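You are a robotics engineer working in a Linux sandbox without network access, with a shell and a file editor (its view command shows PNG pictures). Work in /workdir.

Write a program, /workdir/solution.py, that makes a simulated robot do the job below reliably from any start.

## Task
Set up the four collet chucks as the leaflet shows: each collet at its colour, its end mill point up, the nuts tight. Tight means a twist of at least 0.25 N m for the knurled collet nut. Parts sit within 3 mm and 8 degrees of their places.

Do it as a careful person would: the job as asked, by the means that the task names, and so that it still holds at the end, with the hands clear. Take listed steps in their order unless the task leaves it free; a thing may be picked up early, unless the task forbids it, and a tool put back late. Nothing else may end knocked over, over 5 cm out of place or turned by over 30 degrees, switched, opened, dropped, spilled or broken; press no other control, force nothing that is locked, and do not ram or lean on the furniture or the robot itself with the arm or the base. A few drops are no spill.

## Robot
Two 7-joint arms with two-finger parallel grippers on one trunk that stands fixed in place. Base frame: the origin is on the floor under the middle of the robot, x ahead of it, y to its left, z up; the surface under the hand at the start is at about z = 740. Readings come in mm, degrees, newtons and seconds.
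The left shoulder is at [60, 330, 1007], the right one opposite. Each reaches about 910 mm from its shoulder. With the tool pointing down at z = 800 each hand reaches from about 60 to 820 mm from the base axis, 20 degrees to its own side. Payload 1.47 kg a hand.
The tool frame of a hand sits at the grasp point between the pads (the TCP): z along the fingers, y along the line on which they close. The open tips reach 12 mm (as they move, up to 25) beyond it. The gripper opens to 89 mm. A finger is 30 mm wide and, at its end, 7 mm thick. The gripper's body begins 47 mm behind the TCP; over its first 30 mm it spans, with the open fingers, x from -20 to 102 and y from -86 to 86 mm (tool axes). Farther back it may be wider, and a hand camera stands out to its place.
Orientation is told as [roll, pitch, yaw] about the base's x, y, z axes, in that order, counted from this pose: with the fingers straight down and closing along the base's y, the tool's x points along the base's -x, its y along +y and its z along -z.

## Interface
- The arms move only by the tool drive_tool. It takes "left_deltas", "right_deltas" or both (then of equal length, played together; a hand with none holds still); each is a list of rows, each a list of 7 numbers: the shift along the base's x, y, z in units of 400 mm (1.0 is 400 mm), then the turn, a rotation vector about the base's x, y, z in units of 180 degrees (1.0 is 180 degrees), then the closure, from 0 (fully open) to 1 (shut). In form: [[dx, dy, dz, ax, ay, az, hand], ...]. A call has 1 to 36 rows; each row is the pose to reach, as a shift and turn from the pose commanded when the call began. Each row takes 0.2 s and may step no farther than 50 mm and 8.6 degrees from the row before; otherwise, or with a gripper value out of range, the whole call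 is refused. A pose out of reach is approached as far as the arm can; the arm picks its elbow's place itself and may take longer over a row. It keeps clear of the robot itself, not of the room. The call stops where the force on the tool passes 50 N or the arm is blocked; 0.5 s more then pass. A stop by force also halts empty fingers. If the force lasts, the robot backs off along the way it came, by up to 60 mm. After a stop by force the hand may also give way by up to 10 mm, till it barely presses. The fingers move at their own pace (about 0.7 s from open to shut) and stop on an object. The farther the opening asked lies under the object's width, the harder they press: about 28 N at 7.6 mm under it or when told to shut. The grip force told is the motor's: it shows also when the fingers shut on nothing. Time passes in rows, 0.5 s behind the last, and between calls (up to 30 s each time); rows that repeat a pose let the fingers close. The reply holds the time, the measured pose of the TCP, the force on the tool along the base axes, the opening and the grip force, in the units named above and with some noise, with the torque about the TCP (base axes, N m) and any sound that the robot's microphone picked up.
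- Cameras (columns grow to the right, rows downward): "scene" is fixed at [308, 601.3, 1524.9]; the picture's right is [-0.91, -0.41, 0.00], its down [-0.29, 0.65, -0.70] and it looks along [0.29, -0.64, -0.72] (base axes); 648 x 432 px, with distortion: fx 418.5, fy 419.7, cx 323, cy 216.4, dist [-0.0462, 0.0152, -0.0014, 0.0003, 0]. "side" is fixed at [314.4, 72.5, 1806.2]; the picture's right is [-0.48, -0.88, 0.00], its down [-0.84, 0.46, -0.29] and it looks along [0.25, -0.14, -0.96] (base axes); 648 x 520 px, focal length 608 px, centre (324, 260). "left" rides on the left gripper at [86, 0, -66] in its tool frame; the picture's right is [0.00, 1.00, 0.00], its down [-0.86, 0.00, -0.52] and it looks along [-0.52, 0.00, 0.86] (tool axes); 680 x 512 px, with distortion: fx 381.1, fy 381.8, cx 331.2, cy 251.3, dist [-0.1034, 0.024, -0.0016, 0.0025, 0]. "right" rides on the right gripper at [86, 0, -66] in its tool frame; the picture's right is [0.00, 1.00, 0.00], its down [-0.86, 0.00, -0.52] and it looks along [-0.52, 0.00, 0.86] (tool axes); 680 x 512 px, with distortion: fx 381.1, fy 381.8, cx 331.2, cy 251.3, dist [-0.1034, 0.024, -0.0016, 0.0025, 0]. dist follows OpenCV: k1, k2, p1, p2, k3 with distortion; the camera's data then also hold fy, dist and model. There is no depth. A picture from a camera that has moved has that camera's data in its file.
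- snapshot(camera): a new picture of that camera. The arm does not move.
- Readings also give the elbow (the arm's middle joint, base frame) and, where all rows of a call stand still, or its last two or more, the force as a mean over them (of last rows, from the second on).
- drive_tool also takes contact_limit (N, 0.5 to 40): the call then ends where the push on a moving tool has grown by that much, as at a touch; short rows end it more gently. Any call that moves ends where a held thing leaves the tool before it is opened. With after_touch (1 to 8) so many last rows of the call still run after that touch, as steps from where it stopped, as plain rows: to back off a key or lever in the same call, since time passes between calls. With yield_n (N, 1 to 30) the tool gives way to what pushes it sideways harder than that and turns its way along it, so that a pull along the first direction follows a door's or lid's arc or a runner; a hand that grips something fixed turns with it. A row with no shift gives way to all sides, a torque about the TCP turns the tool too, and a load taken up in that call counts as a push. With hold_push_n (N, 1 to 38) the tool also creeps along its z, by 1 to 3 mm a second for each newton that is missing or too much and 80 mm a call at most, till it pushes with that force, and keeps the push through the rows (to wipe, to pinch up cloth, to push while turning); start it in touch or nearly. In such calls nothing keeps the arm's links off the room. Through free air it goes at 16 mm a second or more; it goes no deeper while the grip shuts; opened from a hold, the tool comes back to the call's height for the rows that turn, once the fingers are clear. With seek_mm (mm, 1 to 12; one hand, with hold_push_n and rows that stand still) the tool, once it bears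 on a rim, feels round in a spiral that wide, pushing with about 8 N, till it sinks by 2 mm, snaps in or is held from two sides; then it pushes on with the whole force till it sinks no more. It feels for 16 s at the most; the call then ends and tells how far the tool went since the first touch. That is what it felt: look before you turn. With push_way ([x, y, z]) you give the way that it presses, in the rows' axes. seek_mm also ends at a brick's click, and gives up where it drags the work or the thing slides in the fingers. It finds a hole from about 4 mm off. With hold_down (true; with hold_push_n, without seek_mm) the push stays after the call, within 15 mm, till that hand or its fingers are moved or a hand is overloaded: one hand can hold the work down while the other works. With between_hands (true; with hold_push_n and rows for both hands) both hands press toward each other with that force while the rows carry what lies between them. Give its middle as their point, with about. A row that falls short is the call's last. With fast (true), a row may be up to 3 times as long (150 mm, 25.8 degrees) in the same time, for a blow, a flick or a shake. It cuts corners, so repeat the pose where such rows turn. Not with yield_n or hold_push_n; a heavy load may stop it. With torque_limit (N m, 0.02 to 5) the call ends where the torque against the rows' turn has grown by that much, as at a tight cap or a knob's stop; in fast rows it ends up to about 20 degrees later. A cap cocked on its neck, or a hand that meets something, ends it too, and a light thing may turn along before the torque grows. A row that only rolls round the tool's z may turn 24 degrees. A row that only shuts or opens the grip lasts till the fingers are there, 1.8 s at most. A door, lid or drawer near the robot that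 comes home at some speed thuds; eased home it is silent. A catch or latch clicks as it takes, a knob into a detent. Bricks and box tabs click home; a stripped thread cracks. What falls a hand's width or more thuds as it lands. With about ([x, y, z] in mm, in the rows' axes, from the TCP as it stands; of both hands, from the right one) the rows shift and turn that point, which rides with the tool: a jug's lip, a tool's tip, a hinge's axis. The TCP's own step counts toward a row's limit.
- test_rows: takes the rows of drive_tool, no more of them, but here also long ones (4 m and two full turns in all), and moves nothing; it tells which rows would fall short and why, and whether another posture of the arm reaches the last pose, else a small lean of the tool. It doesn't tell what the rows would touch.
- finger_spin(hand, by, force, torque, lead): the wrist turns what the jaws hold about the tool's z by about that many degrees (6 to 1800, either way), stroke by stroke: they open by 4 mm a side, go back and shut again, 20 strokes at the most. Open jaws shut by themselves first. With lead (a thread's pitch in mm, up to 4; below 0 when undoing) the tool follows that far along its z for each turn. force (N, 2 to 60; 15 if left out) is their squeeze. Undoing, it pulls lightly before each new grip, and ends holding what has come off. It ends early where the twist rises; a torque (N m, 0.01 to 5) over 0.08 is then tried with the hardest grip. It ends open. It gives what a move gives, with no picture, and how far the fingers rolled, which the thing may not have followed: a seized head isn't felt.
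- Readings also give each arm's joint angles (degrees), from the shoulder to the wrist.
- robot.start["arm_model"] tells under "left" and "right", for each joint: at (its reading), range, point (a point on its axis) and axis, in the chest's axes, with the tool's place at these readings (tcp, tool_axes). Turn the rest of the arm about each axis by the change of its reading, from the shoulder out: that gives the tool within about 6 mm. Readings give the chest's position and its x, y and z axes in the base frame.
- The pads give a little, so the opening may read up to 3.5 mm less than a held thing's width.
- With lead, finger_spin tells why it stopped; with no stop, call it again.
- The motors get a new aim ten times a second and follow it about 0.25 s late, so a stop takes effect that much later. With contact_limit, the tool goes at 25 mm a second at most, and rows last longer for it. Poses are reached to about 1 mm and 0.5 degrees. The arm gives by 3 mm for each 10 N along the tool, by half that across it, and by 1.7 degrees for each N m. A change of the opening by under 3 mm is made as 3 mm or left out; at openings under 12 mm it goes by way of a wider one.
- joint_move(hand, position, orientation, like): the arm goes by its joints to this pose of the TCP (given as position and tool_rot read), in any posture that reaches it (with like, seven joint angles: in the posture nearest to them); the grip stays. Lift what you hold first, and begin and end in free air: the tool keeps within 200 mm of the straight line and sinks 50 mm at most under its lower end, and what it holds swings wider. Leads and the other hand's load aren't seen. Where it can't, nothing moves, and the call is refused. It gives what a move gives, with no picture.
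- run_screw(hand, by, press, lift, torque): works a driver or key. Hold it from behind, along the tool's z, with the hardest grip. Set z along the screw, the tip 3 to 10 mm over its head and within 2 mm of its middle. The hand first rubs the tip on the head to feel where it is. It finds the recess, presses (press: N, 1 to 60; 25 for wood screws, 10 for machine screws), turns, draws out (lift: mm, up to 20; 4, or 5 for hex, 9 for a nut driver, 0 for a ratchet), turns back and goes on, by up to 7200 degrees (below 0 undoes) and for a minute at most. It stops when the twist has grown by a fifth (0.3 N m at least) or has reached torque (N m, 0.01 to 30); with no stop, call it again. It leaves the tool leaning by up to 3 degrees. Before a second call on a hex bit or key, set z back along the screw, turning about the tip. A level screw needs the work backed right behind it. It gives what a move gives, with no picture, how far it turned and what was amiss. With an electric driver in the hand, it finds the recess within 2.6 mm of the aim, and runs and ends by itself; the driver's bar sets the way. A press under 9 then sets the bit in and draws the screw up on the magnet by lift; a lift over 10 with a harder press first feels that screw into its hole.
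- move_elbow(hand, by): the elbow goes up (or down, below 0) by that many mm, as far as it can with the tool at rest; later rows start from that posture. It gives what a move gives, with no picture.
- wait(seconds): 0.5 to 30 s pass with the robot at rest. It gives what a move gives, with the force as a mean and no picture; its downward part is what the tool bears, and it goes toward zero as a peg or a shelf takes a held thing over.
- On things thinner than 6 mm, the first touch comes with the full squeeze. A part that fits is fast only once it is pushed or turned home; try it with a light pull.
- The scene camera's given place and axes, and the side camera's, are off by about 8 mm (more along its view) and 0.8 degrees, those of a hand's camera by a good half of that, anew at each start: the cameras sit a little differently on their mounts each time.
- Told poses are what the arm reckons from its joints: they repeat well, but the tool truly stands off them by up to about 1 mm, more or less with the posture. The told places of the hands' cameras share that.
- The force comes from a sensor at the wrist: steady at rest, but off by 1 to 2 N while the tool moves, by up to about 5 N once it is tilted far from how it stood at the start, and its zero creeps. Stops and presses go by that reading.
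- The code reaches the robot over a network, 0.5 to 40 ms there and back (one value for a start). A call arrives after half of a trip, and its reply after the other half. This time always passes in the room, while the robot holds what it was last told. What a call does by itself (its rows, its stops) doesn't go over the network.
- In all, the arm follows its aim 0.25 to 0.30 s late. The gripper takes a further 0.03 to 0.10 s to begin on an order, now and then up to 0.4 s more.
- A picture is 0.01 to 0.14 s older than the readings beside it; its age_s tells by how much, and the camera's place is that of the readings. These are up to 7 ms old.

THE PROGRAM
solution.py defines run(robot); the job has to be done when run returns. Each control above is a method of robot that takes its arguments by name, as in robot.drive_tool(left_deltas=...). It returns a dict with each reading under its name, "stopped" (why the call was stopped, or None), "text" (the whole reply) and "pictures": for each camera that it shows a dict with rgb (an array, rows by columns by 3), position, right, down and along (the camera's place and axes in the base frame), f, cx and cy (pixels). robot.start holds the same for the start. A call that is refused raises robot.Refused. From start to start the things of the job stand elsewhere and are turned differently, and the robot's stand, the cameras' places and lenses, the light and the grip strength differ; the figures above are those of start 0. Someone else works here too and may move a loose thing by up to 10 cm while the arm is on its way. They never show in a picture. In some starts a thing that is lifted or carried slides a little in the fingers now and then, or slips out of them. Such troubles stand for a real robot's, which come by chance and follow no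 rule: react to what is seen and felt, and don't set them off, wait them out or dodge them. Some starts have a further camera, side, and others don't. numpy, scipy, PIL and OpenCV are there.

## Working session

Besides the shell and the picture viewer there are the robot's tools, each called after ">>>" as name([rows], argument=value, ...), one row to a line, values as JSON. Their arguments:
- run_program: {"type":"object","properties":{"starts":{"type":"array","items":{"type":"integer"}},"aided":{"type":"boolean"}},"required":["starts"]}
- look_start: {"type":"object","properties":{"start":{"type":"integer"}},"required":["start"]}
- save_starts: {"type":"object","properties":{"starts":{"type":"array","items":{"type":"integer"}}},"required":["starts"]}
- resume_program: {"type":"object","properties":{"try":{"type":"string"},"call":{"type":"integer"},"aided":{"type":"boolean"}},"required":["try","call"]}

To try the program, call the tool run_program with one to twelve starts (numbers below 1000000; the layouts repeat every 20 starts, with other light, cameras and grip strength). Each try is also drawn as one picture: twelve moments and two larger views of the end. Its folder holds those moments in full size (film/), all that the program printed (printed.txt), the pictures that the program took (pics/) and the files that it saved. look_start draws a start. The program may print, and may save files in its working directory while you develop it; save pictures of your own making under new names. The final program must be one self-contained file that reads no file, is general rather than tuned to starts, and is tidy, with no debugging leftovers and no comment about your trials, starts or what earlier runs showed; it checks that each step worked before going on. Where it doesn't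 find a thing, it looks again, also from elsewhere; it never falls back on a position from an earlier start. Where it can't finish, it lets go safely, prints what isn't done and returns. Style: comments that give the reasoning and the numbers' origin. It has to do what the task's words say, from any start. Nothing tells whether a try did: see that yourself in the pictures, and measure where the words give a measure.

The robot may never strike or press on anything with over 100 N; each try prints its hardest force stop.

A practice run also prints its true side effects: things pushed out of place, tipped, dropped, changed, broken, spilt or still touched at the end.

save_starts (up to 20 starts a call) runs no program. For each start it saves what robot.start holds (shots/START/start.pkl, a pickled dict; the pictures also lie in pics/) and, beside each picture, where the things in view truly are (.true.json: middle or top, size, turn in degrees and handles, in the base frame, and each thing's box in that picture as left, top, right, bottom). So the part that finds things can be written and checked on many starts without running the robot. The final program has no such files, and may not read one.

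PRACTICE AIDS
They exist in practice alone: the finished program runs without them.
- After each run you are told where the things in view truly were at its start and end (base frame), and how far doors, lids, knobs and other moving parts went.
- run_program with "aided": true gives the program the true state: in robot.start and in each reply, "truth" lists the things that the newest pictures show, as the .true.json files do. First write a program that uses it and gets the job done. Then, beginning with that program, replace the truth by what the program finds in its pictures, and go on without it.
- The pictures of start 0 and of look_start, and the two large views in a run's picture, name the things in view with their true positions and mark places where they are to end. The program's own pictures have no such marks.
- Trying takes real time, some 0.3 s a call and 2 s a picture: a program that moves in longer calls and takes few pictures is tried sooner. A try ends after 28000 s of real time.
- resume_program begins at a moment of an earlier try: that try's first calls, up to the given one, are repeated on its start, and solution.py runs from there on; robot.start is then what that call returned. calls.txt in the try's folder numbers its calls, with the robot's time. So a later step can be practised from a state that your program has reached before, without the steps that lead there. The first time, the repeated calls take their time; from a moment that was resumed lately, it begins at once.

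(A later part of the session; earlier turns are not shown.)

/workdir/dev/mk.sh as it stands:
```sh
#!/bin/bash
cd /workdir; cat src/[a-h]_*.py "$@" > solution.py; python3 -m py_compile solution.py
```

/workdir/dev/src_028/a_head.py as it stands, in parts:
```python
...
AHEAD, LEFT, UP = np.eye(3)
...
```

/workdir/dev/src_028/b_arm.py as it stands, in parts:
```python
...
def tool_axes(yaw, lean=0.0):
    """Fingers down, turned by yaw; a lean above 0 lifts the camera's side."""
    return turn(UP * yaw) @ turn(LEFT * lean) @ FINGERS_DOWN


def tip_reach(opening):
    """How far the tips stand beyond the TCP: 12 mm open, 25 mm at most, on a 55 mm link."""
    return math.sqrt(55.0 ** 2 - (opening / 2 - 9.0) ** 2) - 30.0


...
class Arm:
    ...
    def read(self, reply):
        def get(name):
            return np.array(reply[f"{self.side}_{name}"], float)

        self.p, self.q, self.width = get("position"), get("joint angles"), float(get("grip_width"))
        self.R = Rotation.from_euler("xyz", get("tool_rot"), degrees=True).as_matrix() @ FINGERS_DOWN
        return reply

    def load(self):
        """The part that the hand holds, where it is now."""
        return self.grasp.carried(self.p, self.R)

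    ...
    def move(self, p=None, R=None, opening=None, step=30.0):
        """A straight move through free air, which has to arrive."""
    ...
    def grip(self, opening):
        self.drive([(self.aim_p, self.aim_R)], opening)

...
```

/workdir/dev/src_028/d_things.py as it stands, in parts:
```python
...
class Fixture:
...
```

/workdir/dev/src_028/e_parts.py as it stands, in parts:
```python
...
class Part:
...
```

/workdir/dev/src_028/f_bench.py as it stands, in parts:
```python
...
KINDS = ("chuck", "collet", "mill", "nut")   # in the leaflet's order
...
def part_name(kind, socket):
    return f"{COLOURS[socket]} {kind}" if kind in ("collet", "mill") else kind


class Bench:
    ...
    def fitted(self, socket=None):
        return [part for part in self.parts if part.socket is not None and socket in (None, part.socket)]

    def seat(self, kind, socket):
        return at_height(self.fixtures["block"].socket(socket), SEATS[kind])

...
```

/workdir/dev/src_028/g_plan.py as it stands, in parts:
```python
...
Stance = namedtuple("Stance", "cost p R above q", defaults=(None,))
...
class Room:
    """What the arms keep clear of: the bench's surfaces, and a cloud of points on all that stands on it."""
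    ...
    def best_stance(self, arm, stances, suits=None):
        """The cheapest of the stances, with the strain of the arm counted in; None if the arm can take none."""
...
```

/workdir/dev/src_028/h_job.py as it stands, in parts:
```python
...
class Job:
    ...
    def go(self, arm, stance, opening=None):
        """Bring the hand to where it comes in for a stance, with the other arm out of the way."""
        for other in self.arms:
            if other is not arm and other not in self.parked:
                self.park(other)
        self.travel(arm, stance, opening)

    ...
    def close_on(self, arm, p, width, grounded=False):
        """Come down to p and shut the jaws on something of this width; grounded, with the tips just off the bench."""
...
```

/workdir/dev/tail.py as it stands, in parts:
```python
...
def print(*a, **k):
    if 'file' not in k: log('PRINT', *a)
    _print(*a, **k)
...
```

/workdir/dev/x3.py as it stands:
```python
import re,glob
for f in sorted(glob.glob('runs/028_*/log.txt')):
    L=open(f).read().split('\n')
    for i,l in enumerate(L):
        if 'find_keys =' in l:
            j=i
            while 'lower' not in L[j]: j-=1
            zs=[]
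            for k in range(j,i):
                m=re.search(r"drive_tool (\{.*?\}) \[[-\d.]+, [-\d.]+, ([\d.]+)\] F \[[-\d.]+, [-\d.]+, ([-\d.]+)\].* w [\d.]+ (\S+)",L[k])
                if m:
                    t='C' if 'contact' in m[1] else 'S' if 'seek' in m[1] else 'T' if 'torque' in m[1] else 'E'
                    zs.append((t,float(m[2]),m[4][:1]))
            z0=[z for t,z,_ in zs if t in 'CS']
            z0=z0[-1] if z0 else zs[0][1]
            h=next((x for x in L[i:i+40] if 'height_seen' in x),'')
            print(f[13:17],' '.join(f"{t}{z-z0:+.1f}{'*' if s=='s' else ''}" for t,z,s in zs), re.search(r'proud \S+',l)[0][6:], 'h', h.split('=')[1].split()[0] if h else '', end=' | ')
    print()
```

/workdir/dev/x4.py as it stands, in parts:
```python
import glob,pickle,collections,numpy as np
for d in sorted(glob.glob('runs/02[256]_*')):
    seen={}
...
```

>>> run_program(starts=[180,181,182,183,184,185,186,187,188,189])

```text
start 180: the program ran to its end; ended at 1007 s after 465 calls; force stops 0; side effects: none; picture: runs/028_start180/film.png
truly, at the start (base frame, mm): setting block middle [551.0, 28.0, 774.0], turned -52.0 degrees; collet chuck middle [530.0, 360.0, 808.0], turned 90.0 degrees; red collet middle [587.0, -246.0, 763.0], turned 90.0 degrees; six millimetre end mill middle [647.0, -314.0, 774.0], turned 90.0 degrees; collet chuck middle [465.0, 300.0, 792.0], turned -55.0 degrees; yellow collet middle [718.0, -430.0, 757.0], turned 86.0 degrees; eight millimetre end mill middle [647.0, -178.0, 777.0], turned 90.0 degrees; collet chuck middle [610.0, 360.0, 808.0], turned -180.0 degrees; green collet middle [587.0, -178.0, 763.0], turned 90.0 degrees; ten millimetre end mill middle [647.0, -382.0, 782.0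], turned 90.0 degrees; collet chuck middle [610.0, 280.0, 808.0], turned 90.0 degrees; blue collet middle [587.0, -314.0, 763.0], turned 90.0 degrees; twelve millimetre end mill middle [647.0, -246.0, 787.0], turned 90.0 degrees; knurled collet nut middle [521.0, -178.0, 767.0], turned 90.0 degrees; knurled collet nut middle [521.0, -246.0, 767.0], turned 90.0 degrees; knurled collet nut middle [473.0, -320.0, 759.0], turned 59.0 degrees
truly, at the end (base frame, mm): setting block middle [551.0, 28.0, 774.0], turned -52.0 degrees; collet chuck middle [572.0, 0.0, 806.0], turned 126.0 degrees; red collet middle [487.0, 111.0, 850.0], turned 175.0 degrees; six millimetre end mill middle [487.0, 111.0, 861.0], turned -159.0 degrees; collet chuck middle [615.0, -56.0, 806.0], turned -54.0 degrees; yellow collet middle [529.0, 55.0, 850.0], turned 83.0 degrees; eight millimetre end mill middle [529.0, 55.0, 864.0], turned 167.0 degrees; collet chuck middle [487.0, 111.0, 806.0], turned -51.0 degrees; green collet middle [572.0, 0.0, 850.0], turned 171.0 degrees; ten millimetre end mill middle [572.0, 0.0, 869.0], turned -163.0 degrees; collet chuck middle [529.0, 55.0, 806.0], turned -54.0 degrees; blue collet middle [615.0, -55.0, 850.0], turned 106.0 degrees; twelve millimetre end mill middle [615.0, -55.0, 874.0], turned -177.0 degrees; knurled collet nut middle [487.0, 111.0, 861.0], turned 52.0 degrees; knurled collet nut middle [529.0, 55.0, 861.0], turned 153.0 degrees; knurled collet nut middle [615.0, -56.0, 861.0], turned 32.0 degrees
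The red chuck is set up.
The yellow chuck is set up.
The green chuck is set up.
The blue chuck is set up.

start 181: the program ran to its end; ended at 1068 s after 503 calls; force stops 0; side effects: none; picture: runs/028_start181/film.png
truly, at the start (base frame, mm): setting block middle [577.0, 85.0, 774.0], turned -62.0 degrees; collet chuck middle [580.0, 410.0, 808.0], turned 90.0 degrees; red collet middle [644.0, -190.0, 763.0], turned 90.0 degrees; six millimetre end mill middle [704.0, -257.0, 774.0], turned 90.0 degrees; collet chuck middle [511.0, 335.0, 792.0], turned -80.0 degrees; yellow collet middle [629.0, -408.0, 757.0], turned -39.0 degrees; eight millimetre end mill middle [703.0, -121.0, 777.0], turned 90.0 degrees; collet chuck middle [660.0, 410.0, 808.0], turned 180.0 degrees; green collet middle [643.0, -122.0, 763.0], turned 90.0 degrees; ten millimetre end mill middle [705.0, -325.0, 782.0], turned 90.0 degrees; collet chuck middle [660.0, 330.0, 808.0], turned 90.0 degrees; blue collet middle [644.0, -258.0, 763.0], turned 90.0 degrees; twelve millimetre end mill middle [704.0, -189.0, 787.0], turned 90.0 degrees; knurled collet nut middle [577.0, -122.0, 767.0], turned 90.0 degrees; knurled collet nut middle [578.0, -190.0, 767.0], turned 90.0 degrees; knurled collet nut middle [503.0, -231.0, 751.0], turned 149.0 degrees
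truly, at the end (base frame, mm): setting block middle [577.0, 85.0, 774.0], turned -62.0 degrees; collet chuck middle [561.0, 116.0, 806.0], turned 116.0 degrees; red collet middle [528.0, 178.0, 850.0], turned -172.0 degrees; six millimetre end mill middle [528.0, 178.0, 861.0], turned 82.0 degrees; collet chuck middle [626.0, -8.0, 806.0], turned 117.0 degrees; yellow collet middle [561.0, 117.0, 850.0], turned 43.0 degrees; eight millimetre end mill middle [561.0, 116.0, 864.0], turned 129.0 degrees; collet chuck middle [528.0, 178.0, 806.0], turned 118.0 degrees; green collet middle [593.0, 54.0, 850.0], turned 89.0 degrees; ten millimetre end mill middle [593.0, 54.0, 869.0], turned 179.0 degrees; collet chuck middle [594.0, 54.0, 806.0], turned 119.0 degrees; blue collet middle [626.0, -8.0, 850.0], turned -149.0 degrees; twelve millimetre end mill middle [626.0, -8.0, 874.0], turned 136.0 degrees; knurled collet nut middle [528.0, 178.0, 861.0], turned -172.0 degrees; knurled collet nut middle [561.0, 116.0, 861.0], turned 53.0 degrees; knurled collet nut middle [594.0, 54.0, 861.0], turned 154.0 degrees
nut for the green socket: the right hand found 0.0 mm in place of 42.0; looking again
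The red chuck is set up.
The yellow chuck is set up.
The green chuck is set up.
The blue chuck is set up.

start 182: the program ran to its end; ended at 1086 s after 516 calls; force stops 0; side effects: none; picture: runs/028_start182/film.png
truly, at the start (base frame, mm): setting block middle [593.0, -4.0, 774.0], turned -12.0 degrees; collet chuck middle [579.0, 255.0, 808.0], turned 93.0 degrees; red collet middle [637.0, -346.0, 763.0], turned 90.0 degrees; six millimetre end mill middle [697.0, -414.0, 774.0], turned 90.0 degrees; collet chuck middle [473.0, 210.0, 792.0], turned 106.0 degrees; yellow collet middle [746.0, -557.0, 757.0], turned -171.0 degrees; eight millimetre end mill middle [697.0, -278.0, 777.0], turned 90.0 degrees; collet chuck middle [659.0, 259.0, 808.0], turned -177.0 degrees; green collet middle [637.0, -278.0, 763.0], turned 90.0 degrees; ten millimetre end mill middle [697.0, -482.0, 782.0], turned 90.0 degrees; collet chuck middle [664.0, 179.0, 808.0], turned 93.0 degrees; blue collet middle [637.0, -414.0, 763.0], turned 90.0 degrees; twelve millimetre end mill middle [697.0, -346.0, 787.0], turned 90.0 degrees; knurled collet nut middle [580.0, -253.0, 767.0], turned -162.0 degrees; knurled collet nut middle [578.0, -354.0, 767.0], turned -92.0 degrees; knurled collet nut middle [491.0, -407.0, 751.0], turned -171.0 degrees
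truly, at the end (base frame, mm): setting block middle [567.0, -28.0, 774.0], turned -11.0 degrees; collet chuck middle [533.0, -22.0, 806.0], turned 171.0 degrees; red collet middle [464.0, -9.0, 850.0], turned -163.0 degrees; six millimetre end mill middle [464.0, -9.0, 861.0], turned -145.0 degrees; collet chuck middle [670.0, -47.0, 806.0], turned -9.0 degrees; yellow collet middle [533.0, -22.0, 850.0], turned -141.0 degrees; eight millimetre end mill middle [533.0, -22.0, 864.0], turned 107.0 degrees; collet chuck middle [601.0, -35.0, 806.0], turned 169.0 degrees; green collet middle [602.0, -35.0, 850.0], turned 123.0 degrees; ten millimetre end mill middle [602.0, -35.0, 869.0], turned 135.0 degrees; collet chuck middle [464.0, -9.0, 806.0], turned 171.0 degrees; blue collet middle [670.0, -47.0, 850.0], turned 171.0 degrees; twelve millimetre end mill middle [670.0, -47.0, 874.0], turned 103.0 degrees; knurled collet nut middle [533.0, -22.0, 861.0], turned 140.0 degrees; knurled collet nut middle [670.0, -47.0, 861.0], turned -135.0 degrees; knurled collet nut middle [601.0, -35.0, 861.0], turned 116.0 degrees
The red chuck is set up.
The yellow chuck is set up.
The green chuck is set up.
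The blue chuck is set up.

start 183: the program ran to its end; ended at 1109 s after 507 calls; force stops 0; side effects: none; picture: runs/028_start183/film.png
truly, at the start (base frame, mm): setting block middle [609.0, 77.0, 774.0], turned -27.0 degrees; collet chuck middle [562.0, 413.0, 808.0], turned 99.0 degrees; red collet middle [644.0, -189.0, 763.0], turned 91.0 degrees; six millimetre end mill middle [705.0, -257.0, 774.0], turned 91.0 degrees; collet chuck middle [512.0, 304.0, 792.0], turned 25.0 degrees; yellow collet middle [666.0, -453.0, 757.0], turned -61.0 degrees; eight millimetre end mill middle [703.0, -121.0, 777.0], turned 91.0 degrees; collet chuck middle [641.0, 425.0, 808.0], turned -171.0 degrees; green collet middle [643.0, -121.0, 763.0], turned 91.0 degrees; ten millimetre end mill middle [706.0, -325.0, 782.0], turned 91.0 degrees; collet chuck middle [653.0, 346.0, 808.0], turned 99.0 degrees; blue collet middle [645.0, -257.0, 763.0], turned 91.0 degrees; twelve millimetre end mill middle [704.0, -189.0, 787.0], turned 91.0 degrees; knurled collet nut middle [577.0, -122.0, 767.0], turned 91.0 degrees; knurled collet nut middle [578.0, -190.0, 767.0], turned 91.0 degrees; knurled collet nut middle [523.0, -294.0, 751.0], turned 167.0 degrees
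truly, at the end (base frame, mm): setting block middle [588.0, 89.0, 774.0], turned -27.0 degrees; collet chuck middle [619.0, 72.0, 806.0], turned 154.0 degrees; red collet middle [494.0, 136.0, 850.0], turned -162.0 degrees; six millimetre end mill middle [494.0, 137.0, 861.0], turned 151.0 degrees; collet chuck middle [681.0, 41.0, 806.0], turned -29.0 degrees; yellow collet middle [557.0, 105.0, 850.0], turned -20.0 degrees; eight millimetre end mill middle [557.0, 105.0, 864.0], turned 120.0 degrees; collet chuck middle [556.0, 105.0, 806.0], turned 153.0 degrees; green collet middle [619.0, 72.0, 850.0], turned 61.0 degrees; ten millimetre end mill middle [619.0, 72.0, 869.0], turned 122.0 degrees; collet chuck middle [494.0, 136.0, 806.0], turned 154.0 degrees; blue collet middle [682.0, 41.0, 850.0], turned -179.0 degrees; twelve millimetre end mill middle [682.0, 41.0, 874.0], turned 139.0 degrees; knurled collet nut middle [494.0, 136.0, 861.0], turned -178.0 degrees; knurled collet nut middle [556.0, 105.0, 861.0], turned 92.0 degrees; knurled collet nut middle [681.0, 41.0, 861.0], turned -14.0 degrees
The red chuck is set up.
The yellow chuck is set up.
The green chuck is set up.
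The blue chuck is set up.

start 184: the program ran to its end; ended at 1523 s after 757 calls; force stops 0; side effects: none; picture: runs/028_start184/film.png
truly, at the start (base frame, mm): setting block middle [564.0, 112.0, 774.0], turned -137.0 degrees; collet chuck middle [580.0, 410.0, 808.0], turned 90.0 degrees; red collet middle [637.0, -196.0, 763.0], turned 90.0 degrees; six millimetre end mill middle [697.0, -264.0, 774.0], turned 90.0 degrees; collet chuck middle [476.0, 355.0, 792.0], turned -43.0 degrees; yellow collet middle [736.0, -435.0, 757.0], turned 101.0 degrees; eight millimetre end mill middle [697.0, -128.0, 777.0], turned 90.0 degrees; collet chuck middle [660.0, 410.0, 808.0], turned -180.0 degrees; green collet middle [637.0, -128.0, 763.0], turned 90.0 degrees; ten millimetre end mill middle [697.0, -332.0, 782.0], turned 90.0 degrees; collet chuck middle [660.0, 330.0, 808.0], turned 90.0 degrees; blue collet middle [637.0, -264.0, 763.0], turned 90.0 degrees; twelve millimetre end mill middle [697.0, -196.0, 787.0], turned 90.0 degrees; knurled collet nut middle [571.0, -128.0, 767.0], turned 90.0 degrees; knurled collet nut middle [480.0, -186.0, 751.0], turned -69.0 degrees; knurled collet nut middle [567.0, -281.0, 767.0], turned -87.0 degrees
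truly, at the end (base frame, mm): setting block middle [564.0, 112.0, 774.0], turned -137.0 degrees; collet chuck middle [590.0, 136.0, 806.0], turned -137.0 degrees; red collet middle [641.0, 184.0, 850.0], turned 87.0 degrees; six millimetre end mill middle [641.0, 184.0, 861.0], turned 178.0 degrees; collet chuck middle [487.0, 40.0, 806.0], turned 42.0 degrees; yellow collet middle [589.0, 136.0, 850.0], turned -172.0 degrees; eight millimetre end mill middle [589.0, 136.0, 864.0], turned 128.0 degrees; collet chuck middle [641.0, 184.0, 806.0], turned -136.0 degrees; green collet middle [538.0, 88.0, 850.0], turned -166.0 degrees; ten millimetre end mill middle [538.0, 88.0, 869.0], turned 46.0 degrees; collet chuck middle [539.0, 88.0, 806.0], turned 44.0 degrees; blue collet middle [487.0, 40.0, 850.0], turned 100.0 degrees; twelve millimetre end mill middle [487.0, 41.0, 874.0], turned 107.0 degrees; knurled collet nut middle [641.0, 184.0, 861.0], turned 73.0 degrees; knurled collet nut middle [487.0, 40.0, 861.0], turned 18.0 degrees; knurled collet nut middle [590.0, 136.0, 861.0], turned 148.0 degrees
collet for the green socket: the part slipped out of the right hand; looking again
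mill for the green socket: the part slipped out of the right hand; looking again
nut for the yellow socket: the part slipped out of the right hand; looking again
nut for the yellow socket: the part slipped out of the right hand; looking again
nut for the yellow socket: the part slipped out of the right hand; looking again
The red chuck is set up.
The yellow chuck is set up.
The green chuck is set up.
The blue chuck is set up.

start 185: the program ran to its end; ended at 1113 s after 526 calls; force stops 0; side effects: none; picture: runs/028_start185/film.png
truly, at the start (base frame, mm): setting block middle [567.0, -39.0, 774.0], turned -16.0 degrees; collet chuck middle [579.0, 243.0, 808.0], turned 88.0 degrees; red collet middle [637.0, -346.0, 763.0], turned 90.0 degrees; six millimetre end mill middle [697.0, -414.0, 774.0], turned 90.0 degrees; collet chuck middle [479.0, 141.0, 792.0], turned 127.0 degrees; yellow collet middle [688.0, -575.0, 757.0], turned -34.0 degrees; eight millimetre end mill middle [697.0, -278.0, 777.0], turned 90.0 degrees; collet chuck middle [659.0, 239.0, 808.0], turned 178.0 degrees; green collet middle [637.0, -278.0, 763.0], turned 90.0 degrees; ten millimetre end mill middle [697.0, -482.0, 782.0], turned 90.0 degrees; collet chuck middle [656.0, 160.0, 808.0], turned 88.0 degrees; blue collet middle [637.0, -414.0, 763.0], turned 90.0 degrees; twelve millimetre end mill middle [697.0, -346.0, 787.0], turned 90.0 degrees; knurled collet nut middle [571.0, -278.0, 767.0], turned 90.0 degrees; knurled collet nut middle [571.0, -346.0, 767.0], turned 90.0 degrees; knurled collet nut middle [494.0, -408.0, 751.0], turned 48.0 degrees
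truly, at the end (base frame, mm): setting block middle [567.0, -39.0, 774.0], turned -16.0 degrees; collet chuck middle [533.0, -30.0, 806.0], turned 165.0 degrees; red collet middle [466.0, -10.0, 850.0], turned -153.0 degrees; six millimetre end mill middle [466.0, -11.0, 861.0], turned -101.0 degrees; collet chuck middle [668.0, -68.0, 806.0], turned 165.0 degrees; yellow collet middle [533.0, -30.0, 850.0], turned -47.0 degrees; eight millimetre end mill middle [533.0, -30.0, 864.0], turned -155.0 degrees; collet chuck middle [600.0, -49.0, 806.0], turned 163.0 degrees; green collet middle [601.0, -49.0, 850.0], turned 99.0 degrees; ten millimetre end mill middle [601.0, -49.0, 869.0], turned 112.0 degrees; collet chuck middle [466.0, -10.0, 806.0], turned 163.0 degrees; blue collet middle [667.0, -68.0, 850.0], turned -175.0 degrees; twelve millimetre end mill middle [667.0, -68.0, 874.0], turned 130.0 degrees; knurled collet nut middle [466.0, -10.0, 861.0], turned -169.0 degrees; knurled collet nut middle [533.0, -30.0, 861.0], turned 42.0 degrees; knurled collet nut middle [600.0, -49.0, 861.0], turned -17.0 degrees
nut for the green socket: the nut isn't where it was; looking again
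The red chuck is set up.
The yellow chuck is set up.
The green chuck is set up.
The blue chuck is set up.

start 186: the program ran to its end; ended at 1339 s after 661 calls; force stops 0; side effects: none; picture: runs/028_start186/film.png
truly, at the start (base frame, mm): setting block middle [645.0, 131.0, 774.0], turned -29.0 degrees; collet chuck middle [630.0, 410.0, 808.0], turned 90.0 degrees; red collet middle [687.0, -196.0, 763.0], turned 90.0 degrees; six millimetre end mill middle [747.0, -264.0, 774.0], turned 90.0 degrees; collet chuck middle [555.0, 347.0, 792.0], turned 113.0 degrees; yellow collet middle [646.0, -415.0, 757.0], turned 122.0 degrees; eight millimetre end mill middle [747.0, -128.0, 777.0], turned 90.0 degrees; collet chuck middle [710.0, 410.0, 808.0], turned 180.0 degrees; green collet middle [687.0, -128.0, 763.0], turned 90.0 degrees; ten millimetre end mill middle [747.0, -332.0, 782.0], turned 90.0 degrees; collet chuck middle [710.0, 330.0, 808.0], turned 90.0 degrees; blue collet middle [687.0, -264.0, 763.0], turned 90.0 degrees; twelve millimetre end mill middle [747.0, -196.0, 787.0], turned 90.0 degrees; knurled collet nut middle [621.0, -128.0, 767.0], turned 90.0 degrees; knurled collet nut middle [621.0, -196.0, 767.0], turned 90.0 degrees; knurled collet nut middle [546.0, -262.0, 751.0], turned 96.0 degrees
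truly, at the end (base frame, mm): setting block middle [609.0, 143.0, 774.0], turned -29.0 degrees; collet chuck middle [517.0, 194.0, 806.0], turned 150.0 degrees; red collet middle [518.0, 195.0, 850.0], turned 120.0 degrees; six millimetre end mill middle [518.0, 195.0, 861.0], turned 157.0 degrees; collet chuck middle [700.0, 92.0, 806.0], turned 152.0 degrees; yellow collet middle [578.0, 160.0, 850.0], turned -180.0 degrees; eight millimetre end mill middle [578.0, 159.0, 864.0], turned 178.0 degrees; collet chuck middle [578.0, 160.0, 806.0], turned 152.0 degrees; green collet middle [639.0, 126.0, 850.0], turned 147.0 degrees; ten millimetre end mill middle [640.0, 126.0, 869.0], turned 161.0 degrees; collet chuck middle [639.0, 126.0, 806.0], turned 150.0 degrees; blue collet middle [701.0, 91.0, 850.0], turned 152.0 degrees; twelve millimetre end mill middle [701.0, 91.0, 874.0], turned 151.0 degrees; knurled collet nut middle [700.0, 92.0, 861.0], turned 2.0 degrees; knurled collet nut middle [517.0, 194.0, 861.0], turned -4.0 degrees; knurled collet nut middle [578.0, 160.0, 861.0], turned -44.0 degrees
nut for the red socket: the part slipped out of the right hand; looking again
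nut for the yellow socket: the right hand found 0.0 mm in place of 42.0; looking again
nut for the yellow socket: the part slipped out of the right hand; looking again
The red chuck is set up.
The yellow chuck is set up.
The green chuck is set up.
The blue chuck is set up.

start 187: the program ran to its end; ended at 982 s after 446 calls; force stops 0; side effects: none; picture: runs/028_start187/film.png
truly, at the start (base frame, mm): setting block middle [601.0, 29.0, 774.0], turned -140.0 degrees; collet chuck middle [580.0, 310.0, 808.0], turned 90.0 degrees; red collet middle [637.0, -296.0, 763.0], turned 90.0 degrees; six millimetre end mill middle [697.0, -364.0, 774.0], turned 90.0 degrees; collet chuck middle [499.0, 258.0, 792.0], turned -130.0 degrees; yellow collet middle [761.0, -504.0, 757.0], turned -94.0 degrees; eight millimetre end mill middle [697.0, -228.0, 777.0], turned 90.0 degrees; collet chuck middle [660.0, 310.0, 808.0], turned 180.0 degrees; green collet middle [637.0, -228.0, 763.0], turned 90.0 degrees; ten millimetre end mill middle [697.0, -432.0, 782.0], turned 90.0 degrees; collet chuck middle [660.0, 230.0, 808.0], turned 90.0 degrees; blue collet middle [637.0, -364.0, 763.0], turned 90.0 degrees; twelve millimetre end mill middle [697.0, -296.0, 787.0], turned 90.0 degrees; knurled collet nut middle [571.0, -228.0, 767.0], turned 90.0 degrees; knurled collet nut middle [571.0, -296.0, 767.0], turned 90.0 degrees; knurled collet nut middle [527.0, -367.0, 760.0], turned -65.0 degrees
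truly, at the end (base frame, mm): setting block middle [601.0, 29.0, 774.0], turned -140.0 degrees; collet chuck middle [681.0, 96.0, 806.0], turned -140.0 degrees; red collet middle [681.0, 96.0, 850.0], turned 70.0 degrees; six millimetre end mill middle [681.0, 96.0, 861.0], turned 172.0 degrees; collet chuck middle [520.0, -39.0, 806.0], turned -139.0 degrees; yellow collet middle [628.0, 51.0, 850.0], turned -54.0 degrees; eight millimetre end mill middle [628.0, 51.0, 864.0], turned 128.0 degrees; collet chuck middle [574.0, 6.0, 806.0], turned -140.0 degrees; green collet middle [575.0, 6.0, 850.0], turned -172.0 degrees; ten millimetre end mill middle [575.0, 6.0, 869.0], turned 128.0 degrees; collet chuck middle [628.0, 51.0, 806.0], turned -140.0 degrees; blue collet middle [521.0, -39.0, 850.0], turned 111.0 degrees; twelve millimetre end mill middle [521.0, -39.0, 874.0], turned 128.0 degrees; knurled collet nut middle [681.0, 96.0, 861.0], turned 80.0 degrees; knurled collet nut middle [628.0, 51.0, 861.0], turned 158.0 degrees; knurled collet nut middle [520.0, -39.0, 861.0], turned -7.0 degrees
The red chuck is set up.
The yellow chuck is set up.
The green chuck is set up.
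The blue chuck is set up.

start 188: the program ran to its end; ended at 996 s after 443 calls; force stops 0; side effects: none; picture: runs/028_start188/film.png
truly, at the start (base frame, mm): setting block middle [558.0, 158.0, 774.0], turned 18.0 degrees; collet chuck middle [573.0, 428.0, 808.0], turned 92.0 degrees; red collet middle [633.0, -187.0, 763.0], turned 91.0 degrees; six millimetre end mill middle [695.0, -254.0, 774.0], turned 91.0 degrees; collet chuck middle [488.0, 355.0, 792.0], turned 79.0 degrees; yellow collet middle [637.0, -323.0, 763.0], turned 91.0 degrees; eight millimetre end mill middle [692.0, -118.0, 777.0], turned 91.0 degrees; collet chuck middle [653.0, 431.0, 808.0], turned -178.0 degrees; green collet middle [632.0, -119.0, 763.0], turned 91.0 degrees; ten millimetre end mill middle [697.0, -322.0, 782.0], turned 91.0 degrees; collet chuck middle [655.0, 351.0, 808.0], turned 92.0 degrees; blue collet middle [635.0, -255.0, 763.0], turned 91.0 degrees; twelve millimetre end mill middle [693.0, -186.0, 787.0], turned 91.0 degrees; knurled collet nut middle [575.0, -120.0, 767.0], turned -151.0 degrees; knurled collet nut middle [547.0, -225.0, 767.0], turned -150.0 degrees; knurled collet nut middle [569.0, -290.0, 767.0], turned 2.0 degrees
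truly, at the end (base frame, mm): setting block middle [558.0, 158.0, 774.0], turned 18.0 degrees; collet chuck middle [592.0, 169.0, 806.0], turned -161.0 degrees; red collet middle [459.0, 126.0, 850.0], turned 112.0 degrees; six millimetre end mill middle [459.0, 125.0, 861.0], turned -147.0 degrees; collet chuck middle [658.0, 190.0, 806.0], turned 17.0 degrees; yellow collet middle [525.0, 147.0, 850.0], turned 178.0 degrees; eight millimetre end mill middle [525.0, 147.0, 864.0], turned 150.0 degrees; collet chuck middle [525.0, 147.0, 806.0], turned -163.0 degrees; green collet middle [592.0, 169.0, 850.0], turned 170.0 degrees; ten millimetre end mill middle [592.0, 169.0, 869.0], turned -162.0 degrees; collet chuck middle [458.0, 126.0, 806.0], turned -161.0 degrees; blue collet middle [658.0, 190.0, 850.0], turned 180.0 degrees; twelve millimetre end mill middle [658.0, 190.0, 874.0], turned 166.0 degrees; knurled collet nut middle [592.0, 169.0, 861.0], turned -137.0 degrees; knurled collet nut middle [658.0, 190.0, 861.0], turned -92.0 degrees; knurled collet nut middle [525.0, 147.0, 861.0], turned -28.0 degrees
The red chuck is set up.
The yellow chuck is set up.
The green chuck is set up.
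The blue chuck is set up.

start 189: the program ran to its end; ended at 1017 s after 452 calls; force stops 0; side effects: none; picture: runs/028_start189/film.png
truly, at the start (base frame, mm): setting block middle [604.0, 93.0, 774.0], turned -154.0 degrees; collet chuck middle [578.0, 402.0, 808.0], turned 87.0 degrees; red collet middle [637.0, -196.0, 763.0], turned 90.0 degrees; six millimetre end mill middle [697.0, -264.0, 774.0], turned 90.0 degrees; collet chuck middle [485.0, 351.0, 792.0], turned 139.0 degrees; yellow collet middle [721.0, -431.0, 757.0], turned -61.0 degrees; eight millimetre end mill middle [697.0, -128.0, 777.0], turned 90.0 degrees; collet chuck middle [658.0, 398.0, 808.0], turned 177.0 degrees; green collet middle [637.0, -128.0, 763.0], turned 90.0 degrees; ten millimetre end mill middle [697.0, -332.0, 782.0], turned 90.0 degrees; collet chuck middle [654.0, 318.0, 808.0], turned 87.0 degrees; blue collet middle [637.0, -264.0, 763.0], turned 90.0 degrees; twelve millimetre end mill middle [697.0, -196.0, 787.0], turned 90.0 degrees; knurled collet nut middle [571.0, -128.0, 767.0], turned 90.0 degrees; knurled collet nut middle [571.0, -196.0, 767.0], turned 90.0 degrees; knurled collet nut middle [571.0, -264.0, 767.0], turned 90.0 degrees
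truly, at the end (base frame, mm): setting block middle [604.0, 93.0, 774.0], turned -154.0 degrees; collet chuck middle [572.0, 77.0, 806.0], turned -153.0 degrees; red collet middle [698.0, 138.0, 850.0], turned 147.0 degrees; six millimetre end mill middle [697.0, 138.0, 861.0], turned 175.0 degrees; collet chuck middle [509.0, 46.0, 806.0], turned -154.0 degrees; yellow collet middle [635.0, 109.0, 850.0], turned 55.0 degrees; eight millimetre end mill middle [635.0, 109.0, 864.0], turned 144.0 degrees; collet chuck middle [698.0, 139.0, 806.0], turned -153.0 degrees; green collet middle [573.0, 77.0, 850.0], turned 131.0 degrees; ten millimetre end mill middle [573.0, 77.0, 869.0], turned 159.0 degrees; collet chuck middle [635.0, 108.0, 806.0], turned -153.0 degrees; blue collet middle [510.0, 46.0, 850.0], turned 86.0 degrees; twelve millimetre end mill middle [510.0, 47.0, 874.0], turned 112.0 degrees; knurled collet nut middle [698.0, 139.0, 861.0], turned 95.0 degrees; knurled collet nut middle [572.0, 77.0, 861.0], turned 52.0 degrees; knurled collet nut middle [635.0, 108.0, 861.0], turned -124.0 degrees
The red chuck is set up.
The yellow chuck is set up.
The green chuck is set up.
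The blue chuck is set up.
```

```bash
cd /workdir && rm -rf runs/028_*/pics && cp -r src dev/src_028 && sed -i 's/02\[256\]_/028_/' dev/x3.py && python3 dev/x3.py; for s in 180 181 182 183 184 185 186 187 188 189; do echo -n "$s: "; grep finger_spin runs/028_start$s/log.txt | sed -E 's/.* w [0-9.]+ //' | cut -c1-90 | sed -E 's/\[.*//' | awk '{ if ($1=="None") printf "[%s] ", $2; else printf "<%s> ", $0}' | sed -E 's/stopped[^0-9>]*//g'; echo; done | cut -c1-330; cat dev/at.sh dev/lg.sh
```

```text
t180 C+0.0* T-0.4 T-0.6 T-3.3* E-6.6 -0.7 h -0.52 | t180 C+0.0* T+0.1 T+0.2 T-2.9* E-5.8 -0.1 h 0.29 | t180 C+0.0* T-3.7* E-6.2 -0.1 h 0.14 | t180 C+0.0* T-0.3 T-4.6* E-5.9 -0.3 h -0.10 | 
t181 C+0.0* T+0.0 T-1.6 E-6.1 0.2 h -0.06 | t181 C+0.0* T-3.1* E-6.1 -0.2 h 0.28 | t181 C+0.0* T-3.0* E-5.8 -0.3 h -0.12 | t181 C+0.0* T+0.0 T+0.0 T-3.3* E-6.0 -0.4 h -0.55 | 
t182 C+0.0* T+0.0 T-0.8* E-1.2 T-0.9* E-0.9 T-0.9* E-0.9 T-0.8 T-0.8* E-0.9 T-0.1 5.9 h 5.87 | t182 C+0.0* T-0.2 T-3.0* E-6.1 -0.3 h -0.13 | t182 C+0.0* T-0.1 T-3.7* E-6.1 -0.2 h 0.28 | t182 C+0.0* T-5.8* E-5.8 0.3 h 0.46 | t182 C+0.0* T-0.2 T-3.7* E-6.0 -0.3 h 0.11 | 
t183 C+0.0* T-0.2 T-0.3 T-2.6* E-6.4 -0.4 h -0.65 | t183 C+0.0* T-2.4* E-6.1 -0.3 h 0.62 | t183 C+0.0* T+0.3 T-4.8* E-5.3 0.5 h 0.62 | t183 C+0.0* T-3.4* E-6.3 -0.2 h 0.52 | 
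t184 C+0.0* T-5.6* E-5.7 0.2 h 0.74 | t184 C+0.0* T-0.1 T+0.0 T-5.4* E-5.5 0.4 h 0.21 | t184 C+0.0* T-3.0* E-6.1 -0.2 h 0.35 | t184 C+0.0* T+0.1 T+0.0 T-2.5* E-6.1 -0.4 h -0.26 | 
t185 C+0.0* T-0.2 T-3.4* E-5.9 0.0 h -1.34 | t185 C+0.0* T+0.0 T-2.4* E-6.3 -0.2 h -0.36 | t185 C+0.0* T+0.1 T+0.1 T+0.0 T+0.0 T-0.1 T-0.2 T-1.2* E-1.6 4.4 h -0.12 | t185 C+0.0* T-0.3 T-4.3* E-5.9 -0.4 h -1.07 | 
t186 C+0.0* T-0.1 T-0.2 T-2.8* E-6.1 -0.3 h 0.44 | t186 C+0.0* T-3.7* E-6.4 -0.2 h 0.22 | t186 C+0.0* T-0.5 T-3.8* E-6.2 -0.3 h 0.72 | t186 C+0.0* T+0.1 T-4.6* E-6.0 -0.5 h -0.36 | 
t187 C+0.0* T-0.2 T-3.8* E-6.2 -0.1 h -0.72 | t187 C+0.0* T+0.0 T+0.1 T-2.4* E-5.8 0.3 h -0.01 | t187 C+0.0* T-0.1 T-0.2 T-3.7* E-6.3 -0.2 h -0.20 | t187 C+0.0* T-3.6* E-6.1 -0.2 h -0.02 | 
t188 C+0.0* T-0.3 T-0.7 T-3.3* E-6.6 -0.9 h -0.36 | t188 C+0.0* T+0.1 T-3.0* E-6.0 -0.2 h 0.33 | t188 C+0.0* T+0.0 T+0.0 T-3.5* E-6.0 0.0 h -0.33 | t188 C+0.0* T-3.1* E-5.8 -0.3 h 0.98 | 
t189 C+0.0* T-3.9* E-6.0 -0.0 h 0.70 | t189 C+0.0* T-0.1 T-3.9* E-6.3 -0.4 h 0.09 | t189 C+0.0* T+0.0 T-0.1 T-3.7* E-6.1 -0.2 h -0.01 | t189 C+0.0* T-0.1 T+0.0 T-2.8* E-6.1 -0.7 h -0.15 | 
180: [1140.0] <the twist at the wrist rose to the torque asked for 41.0 2 > <the twist at the wrist rose to the torque asked for 1126.0 9 > [1130.0] <the twist at the wrist rose to the torque asked for 38.0 2 > [1140.0] <the twist at the wrist rose to the torque asked for 31.0 2 > 
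181: <the twist at the wrist rose to the torque asked for 1102.0 8 > <the twist at the wrist rose to the torque asked for 1132.0 9 > <the twist at the wrist rose to the torque asked for 1081.0 9 > [1140.0] <the twist at the wrist rose to the torque asked for 2.0 2 > 
182: [1110.0] <the twist at the wrist rose to the torque asked for 27.0 2 > [1150.0] <the twist at the wrist rose to the torque asked for 27.0 2 > [1140.0] <the twist at the wrist rose to the torque asked for 48.0 2 > <the twist at the wrist rose to the torque asked for 1070.0 8 > 
183: [1130.0] <the twist at the wrist rose to the torque asked for 1.0 2 > [1140.0] <the twist at the wrist rose to the torque asked for 1.0 2 > [1136.0] <the twist at the wrist rose to the torque asked for 22.0 2 > [1120.0] <the twist at the wrist rose to the torque asked for 23.0 2 > 
184: [1140.0] <the twist at the wrist rose to the torque asked for 54.0 2 > [1140.0] [550.0] <the twist at the wrist rose to the torque asked for 38.0 2 > [1140.0] <the twist at the wrist rose to the torque asked for 330.0 5 > [1150.0] <the twist at the wrist rose to the torque asked for 1.0 2 > 
185: [1110.0] <the twist at the wrist rose to the torque asked for 1.0 2 > [1155.0] <the twist at the wrist rose to the torque asked for 22.0 2 > [1140.0] <the twist at the wrist rose to the torque asked for 1.0 2 > [1120.0] <the twist at the wrist rose to the torque asked for 2.0 2 > 
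186: [1125.0] <the twist at the wrist rose to the torque asked for 22.0 2 > <the twist at the wrist rose to the torque asked for 1107.0 8 > [1140.0] <the twist at the wrist rose to the torque asked for 1.0 2 > <the twist at the wrist rose to the torque asked for 1075.0 8 > 
187: <the twist at the wrist rose to the torque asked for 1100.0 8 > <the twist at the wrist rose to the torque asked for 1100.0 8 > [1130.0] <the twist at the wrist rose to the torque asked for 6.0 2 > <the twist at the wrist rose to the torque asked for 1104.0 8 > 
188: <the twist at the wrist rose to the torque asked for 1090.0 9 > [1130.0] <the twist at the wrist rose to the torque asked for 22.0 2 > <the twist at the wrist rose to the torque asked for 1127.0 9 > <the twist at the wrist rose to the torque asked for 1122.0 8 > 
189: <the twist at the wrist rose to the torque asked for 1079.0 8 > [1130.0] <the twist at the wrist rose to the torque asked for 28.0 2 > <the twist at the wrist rose to the torque asked for 1069.0 8 > <the twist at the wrist rose to the torque asked for 1111.0 8 > 
#!/bin/bash
# at.sh RUN START PATTERN NTH BEFORE AFTER [width]
n=$(grep "$3" /workdir/runs/$1_start$2/log.txt | sed -n "$4p" | awk '{print $1}'); /workdir/dev/lg.sh $1 $2 $((n-$5)) $((n+$6)) $7
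#!/bin/bash
# lg.sh RUN START FROM TO [width]: log lines by call number
awk -v a=$3 -v b=$4 '$1>=a && $1<=b' /workdir/runs/$1_start$2/log.txt | grep -v "ODD\|unmoved = True\|posture off\|park \|locate =\|advance \|= True\| take \|bring_block\|put_in\|survey" | sed 's/stopped.*changed by as much.*/touch/; s/; the commanded pose.*//; s/ {.hand.*//; s/  */ /g; s/\[ /[/g; s/= None //; s/\. / /g; s/\.\]/]/g' | cut -d' ' -f2,4- | cut -c1-${5:-190}
```

```bash
cd /workdir && for s in 181 186 185; do echo == $s; grep -n -B12 -A8 -m1 -E "found 0.0|isn't where" runs/028_start$s/log.txt | cut -c1-230; done
```

```text
== 181
289- 360  634.8    close_on = None w41.8 off[-0.   0.6 -0.5] 
290- 361  722.0    finger_spin {'by': 1800} [560.8, 115.6, 875.9] F [0.2, 0.5, 0.0] M [-0.09, 0.04, -0.01] w 62.3 the twist at the wrist rose to the torque asked for 1132.0 9 [ 52.  47. -18.  65.  14.  70. 148.]
291- 364  723.8     unmoved = True block v78 0.78 d[-0.4  0.5  0.1] 
292- 364  723.8    height_seen = 0.40 mark 0.51 
293- 364  723.8  advance nut 2
294- 364  723.8   inspect <nut [ 502.6 -231.   751. ] t0 s0.81>
295- 373  735.1    take_stock = None <nut [ 524.7 -388.6  751. ] t0 s0.81> <nut [ 502.8 -231.1  751. ] t0 s0.78> | weakest 9.00 missing {} 
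296- 373  735.1  advance nut 2
297- 373  735.1   plan <nut [ 502.8 -231.1  751. ] t0 s0.78!> 2
298- 373  735.1    = (right [c1.4 [ 502.8 -231.1  766.7] z[  0   0 -10] q[ 13  11   0 131   0  38 -21]] G(nut foot[ 0.   0.  26.7] ax[  0.    0.  -57.3] o62))  cpu2.1
299- 373  735.1   take right [c1.4 [ 502.8 -231.1  766.7] z[  0   0 -10] q[ 13  11   0 131   0  38 -21]] G(nut foot[ 0.   0.  26.7] ax[  0.    0.  -57.3] o62)
300- 376  741.4    lastlook 0.55 [-0.1 -0.4  0. ] 
301: 381  748.2  PRINT nut for the green socket: the right hand found 0.0 mm in place of 42.0; looking again
302- 381  748.2  survey 0
303- 391  757.7   posture off [ 25.  -0. -25.   0.  -0.   0.   0.] [  6.  -1.   0. 135. -75.  51. 111.]
304- 400  766.4   park right
305- 412  781.4   posture off [ 18.   0. -17.   0.   1.  -0.  -1.] [ -9.   1.   0. 131.  -0.  18.   0.]
306- 419  786.7   locate = 0.75 block[576.5  84.8 297.6] 
307- 419  786.7   locate = 0.93 tray[ 641.1 -223.9   90.4] 
308- 419  786.7   locate = 0.79 rack[616.8 369.4  89.6] 
309- 419  786.7   take_stock = None <nut [ 441.  -286.1  751. ] t0 s0.88> <nut [ 524.7 -388.8  751. ] t0 s0.79> | weakest 9.00 missing {} cpu1.6
== 186
294- 421  753.2    unmoved = True block v96 0.98 d[-0.1  0.  -0. ] 
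295- 424  757.8    close_on = None w41.6 off[ 0.3 -0.2 -0.3] 
296- 425  771.8    finger_spin {'by': 1800} [517.9, 194.7, 880.2] F [-0.5, 0.5, 0.3] M [-0.08, -0.07, 0.0] w 62.4 the twist at the wrist rose to the torque asked for 22.0 2 [  5.   8.  12. 123.  -2.  49.  28.]
297- 428  773.8     unmoved = True block v97 0.87 d[ 0.4 -0.6 -0. ] 
298- 428  773.8    height_seen = 0.38 mark 0.51 
299- 428  773.8  advance nut 1
300- 428  773.8   plan <nut [ 622.9 -127.7  767. ] t0 s0.88!> 1
301- 428  773.8    = (right [c3.5 [ 625.1 -129.8  785.8] z[ -2   2 -10] q[  15   39    0   83   14   67 -130]] G(nut foot[-4.8  0.  29.5] ax[ 14.8   0.  -55.3] o62))  cpu6.9
302- 428  773.8   take right [c3.5 [ 625.1 -129.8  785.8] z[ -2   2 -10] q[  15   39    0   83   14   67 -130]] G(nut foot[-4.8  0.  29.5] ax[ 14.8   0.  -55.3] o62)
303- 428  773.8    park left
304- 433  788.1    unmoved = True tray v98 0.86 d[0.4 1.2 0.1] 
305- 433  788.1    lastlook 0.65 [0.3 0.5 0. ] 
306: 438  795.3  PRINT nut for the yellow socket: the right hand found 0.0 mm in place of 42.0; looking again
307- 438  795.3  survey 0
308- 449  807.0   posture off [ 27.  -0. -26.  -0.  -0.   0.   0.] [  6.  -1.   0. 135. -75.  51. 111.]
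309- 458  815.6   park right
310- 470  830.7   posture off [ 19.  -0. -18.   0.   1.  -0.  -0.] [ -9.   1.   0. 131.  -0.  18.   0.]
311- 477  836.2   locate = 0.71 block[608.9 142.8 331. ] 
312- 477  836.2   locate = 0.84 tray[ 685.3 -230.9   89.9] 
313- 477  836.2   locate = 0.77 rack[667.4 369.9  89.9] 
314- 477  836.2   take_stock = None <nut [ 633.2 -215.2  767. ] t0 s0.92> <nut [ 547.4 -365.9  751. ] t0 s0.84> <nut [ 546.9 -262.5  751. ] t0 s0.84> | weakest 9.00 missing {} cpu1.9
== 185
296- 377  750.0    close_on = None w41.4 off[-0.4 -0.5 -0.6] 
297- 378  764.1    finger_spin {'by': 1800} [533.1, -29.6, 880.0] F [0.6, 0.9, 0.7] M [-0.11, 0.09, 0.0] w 62.9 the twist at the wrist rose to the torque asked for 22.0 2 [ 35.  22.  -3. 103.   1.  55. -20.]
298- 381  766.0     unmoved = True block v83 0.82 d[-0.4  0.3  0.1] 
299- 381  766.0    height_seen = -0.75 mark 0.50 
300- 381  766.0  advance nut 2
301- 381  766.0   inspect <nut [ 557.2 -579.3  751. ] t0 s0.88>
302- 392  778.9    take_stock = None <nut [ 495.2 -407.7  751. ] t0 s0.83> <nut [ 557.  -579.2  751. ] t0 s0.64> | weakest 9.00 missing {} 
303- 392  778.9  advance nut 2
304- 392  778.9   plan <nut [ 557.  -579.2  751. ] t0 s0.64!> 2
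305- 392  778.9    = (right [c3.7 [ 559.  -576.9  769.8] z[ -2  -2 -10] q[  4  34 -30 101   3  54 -72]] G(nut foot[ 4.8 -0.  29.5] ax[-14.8   0.  -55.3] o62))  cpu3.8
306- 392  778.9   take right [c3.7 [ 559.  -576.9  769.8] z[ -2  -2 -10] q[  4  34 -30 101   3  54 -72]] G(nut foot[ 4.8 -0.  29.5] ax[-14.8   0.  -55.3] o62)
307- 397  789.5    lastlook 0.00 [-0.1  0.   0. ] 
308: 397  789.5  PRINT nut for the green socket: the nut isn't where it was; looking again
309- 397  789.5  survey 0
310- 406  798.9   posture off [ 18.   0. -18.  -0.   1.  -0.  -1.] [ -9.   1.   0. 131.  -0.  18.   0.]
311- 413  804.4   park right
312- 432  824.1   locate = 0.78 block[567.3 -38.9 343.7] 
313- 432  824.1   locate = 0.91 tray[ 636.1 -378.9   90.1] 
314- 432  824.1   locate = 0.65 rack[617.2 201.7  87.7] 
315- 432  824.1   take_stock = None <nut [ 495.2 -407.4  751. ] t0 s0.82> <nut [ 476.6 -524.1  751. ] t0 s0.77> | weakest 9.00 missing {} cpu1.8
316- 432  824.1  bring_block = None stretch 662 moved [-0.1 -0.2 -0. ] 
```

```bash
cd /workdir && tail -3 runs/028_start185/calls.txt | cut -c1-200 && python3 - <<'E'
import pickle
s=pickle.load(open('runs/028_start185/start.pk','rb'))
open('dev/ex27.py','w').write('''
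MODEL = %r
def run(robot):
    class R:
        Refused = robot.Refused
        start = dict(robot.start, arm_model=MODEL)
        def __getattr__(s, n): return getattr(robot, n)
    R.start.setdefault("chest position", %r)
    J = Job(R()); B = J.bench
    B.fixtures = {"block": Fixture("block", [567.3, -38.9, 343.7]), "tray": Fixture("tray", [636.1, -378.9, 90.1]), "rack": Fixture("rack", [617.2, 201.7, 87.7])}
    for s in range(4):
        for k in KINDS:
            p = Part(part_name(k, s), B.shapes[part_name(k, s)], B.seat(k, s), UP); p.socket = s; B.parts.append(p)
    J.parked = set(J.arms)
    for socket in range(4):
        nut = next(part for part in B.fitted(socket) if part.name == "nut")
        hold, room = nut.shape.holds[0], Room(B, nut)
        p = B.seat("nut", socket) + (hold.lowest + tip_reach(hold.width)) * UP
        stances = [Stance(0, p, tool_axes(yaw), p + 45 * UP) for yaw in range(0, 360, 15)]
        _, arm, stance = min([(st.cost + 3 * (a in J.parked), a, st) for a in J.arms for st in [room.best_stance(a, stances)] if st], key=lambda c: c[0])
        J.go(arm, stance, 58); J.close_on(arm, p, 42)
        def yaw():
            T = robot.snapshot(camera=arm.side).get("truth") or []
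            return [(t["yaw"], t["centre"][2]) for t in T if "nut" in t["name"] and np.hypot(*(np.array(t["centre"][:2]) - p[:2])) < 10]
        def step(a):
            r = robot.drive_tool(**{arm.side + "_deltas": [[0, 0, 0, 0, 0, a / 180, 1]] * 3}); arm.read(r)
            return r[arm.side + "_moment"][2]
        print(socket, arm.side, "before", yaw())
        out = []
        for _ in range(12):
            out.append(step(-0.3))
            if abs(out[-1]) > 0.27: break
        print(" doing up", out, yaw())
        print(" undoing", [step(0.6) for _ in range(18)], yaw())
        arm.aim_p, arm.aim_R = arm.p, arm.R
        arm.grip(58); arm.move(arm.aim_p + 55 * UP)
''' % (s['arm_model'], list(s['chest position'])))
E
dev/mk.sh dev/ex27.py
```

```text
524 1109.9 s snapshot
525 1111.4 s joint_move
526 1112.7 s joint_move
```

>>> resume_program(try="028_start185", call=526, aided=true)

```text
start 185: the program ran to its end; ended at 1265 s after 140 calls; force stops 0; side effects: none; picture: runs/029_start185/film.png
truly, at the start (base frame, mm): setting block middle [567.0, -39.0, 774.0], turned -16.0 degrees; collet chuck middle [579.0, 243.0, 808.0], turned 88.0 degrees; red collet middle [637.0, -346.0, 763.0], turned 90.0 degrees; six millimetre end mill middle [697.0, -414.0, 774.0], turned 90.0 degrees; collet chuck middle [479.0, 141.0, 792.0], turned 127.0 degrees; yellow collet middle [688.0, -575.0, 757.0], turned -34.0 degrees; eight millimetre end mill middle [697.0, -278.0, 777.0], turned 90.0 degrees; collet chuck middle [659.0, 239.0, 808.0], turned 178.0 degrees; green collet middle [637.0, -278.0, 763.0], turned 90.0 degrees; ten millimetre end mill middle [697.0, -482.0, 782.0], turned 90.0 degrees; collet chuck middle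 [656.0, 160.0, 808.0], turned 88.0 degrees; blue collet middle [637.0, -414.0, 763.0], turned 90.0 degrees; twelve millimetre end mill middle [697.0, -346.0, 787.0], turned 90.0 degrees; knurled collet nut middle [571.0, -278.0, 767.0], turned 90.0 degrees; knurled collet nut middle [571.0, -346.0, 767.0], turned 90.0 degrees; knurled collet nut middle [494.0, -408.0, 751.0], turned 48.0 degrees
truly, at the end (base frame, mm): setting block middle [567.0, -39.0, 774.0], turned -16.0 degrees; collet chuck middle [533.0, -30.0, 806.0], turned 165.0 degrees; red collet middle [466.0, -10.0, 850.0], turned -151.0 degrees; six millimetre end mill middle [466.0, -10.0, 861.0], turned -99.0 degrees; collet chuck middle [668.0, -68.0, 806.0], turned 165.0 degrees; yellow collet middle [533.0, -30.0, 850.0], turned -47.0 degrees; eight millimetre end mill middle [533.0, -30.0, 864.0], turned -155.0 degrees; collet chuck middle [600.0, -49.0, 806.0], turned 165.0 degrees; green collet middle [601.0, -49.0, 850.0], turned 101.0 degrees; ten millimetre end mill middle [601.0, -48.0, 869.0], turned 114.0 degrees; collet chuck middle [466.0, -10.0, 806.0], turned 165.0 degrees; blue collet middle [667.0, -68.0, 850.0], turned -174.0 degrees; twelve millimetre end mill middle [667.0, -68.0, 874.0], turned 130.0 degrees; knurled collet nut middle [466.0, -10.0, 861.0], turned -166.0 degrees; knurled collet nut middle [533.0, -30.0, 861.0], turned 50.0 degrees; knurled collet nut middle [600.0, -49.0, 861.0], turned -14.0 degrees
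0 right before [(-169.0, 861.0)]
 doing up [0.21, 0.21, 0.31] [(-170.0, 861.0)]
 undoing [0.0, -0.06, -0.04, 0.0, -0.02, -0.06, -0.22, -0.19, -0.15, -0.15, -0.13, -0.16, -0.14, -0.1, -0.12, -0.1, -0.04, -0.05] [(-167.0, 861.0)]
1 right before [(42.0, 861.0)]
 doing up [-0.04, 0.02, 0.02, -0.01, -0.02, -0.01, 0.04, 0.01, 0.02, 0.03, 0.04, 0.02] [(40.0, 861.0)]
 undoing [0.04, -0.04, -0.09, -0.25, -0.53, -0.59, -0.47, -0.54, -0.4, -0.39, -0.36, -0.31, -0.33, -0.38, -0.33, -0.24, -0.29, -0.24] [(50.0, 861.0)]
2 right before [(-17.0, 861.0)]
 doing up [-0.01, 0.17, 0.21, 0.33] [(-17.0, 861.0)]
 undoing [0.01, -0.05, -0.05, -0.03, 0.0, -0.14, -0.25, -0.23, -0.21, -0.16, -0.23, -0.18, -0.16, -0.17, -0.15, -0.15, -0.14, -0.11] [(-14.0, 861.0)]
3 right before []
 doing up [-0.02, 0.03, -0.04, 0.04, 0.04, 0.05, 0.02, 0.03, -0.01, 0.08, 0.25, 0.2] []
 undoing [0.03, -0.03, -0.05, -0.04, -0.01, -0.18, -0.38, -0.4, -0.39, -0.42, -0.4, -0.38, -0.38, -0.43, -0.25, -0.36, -0.42, -0.3] []
```

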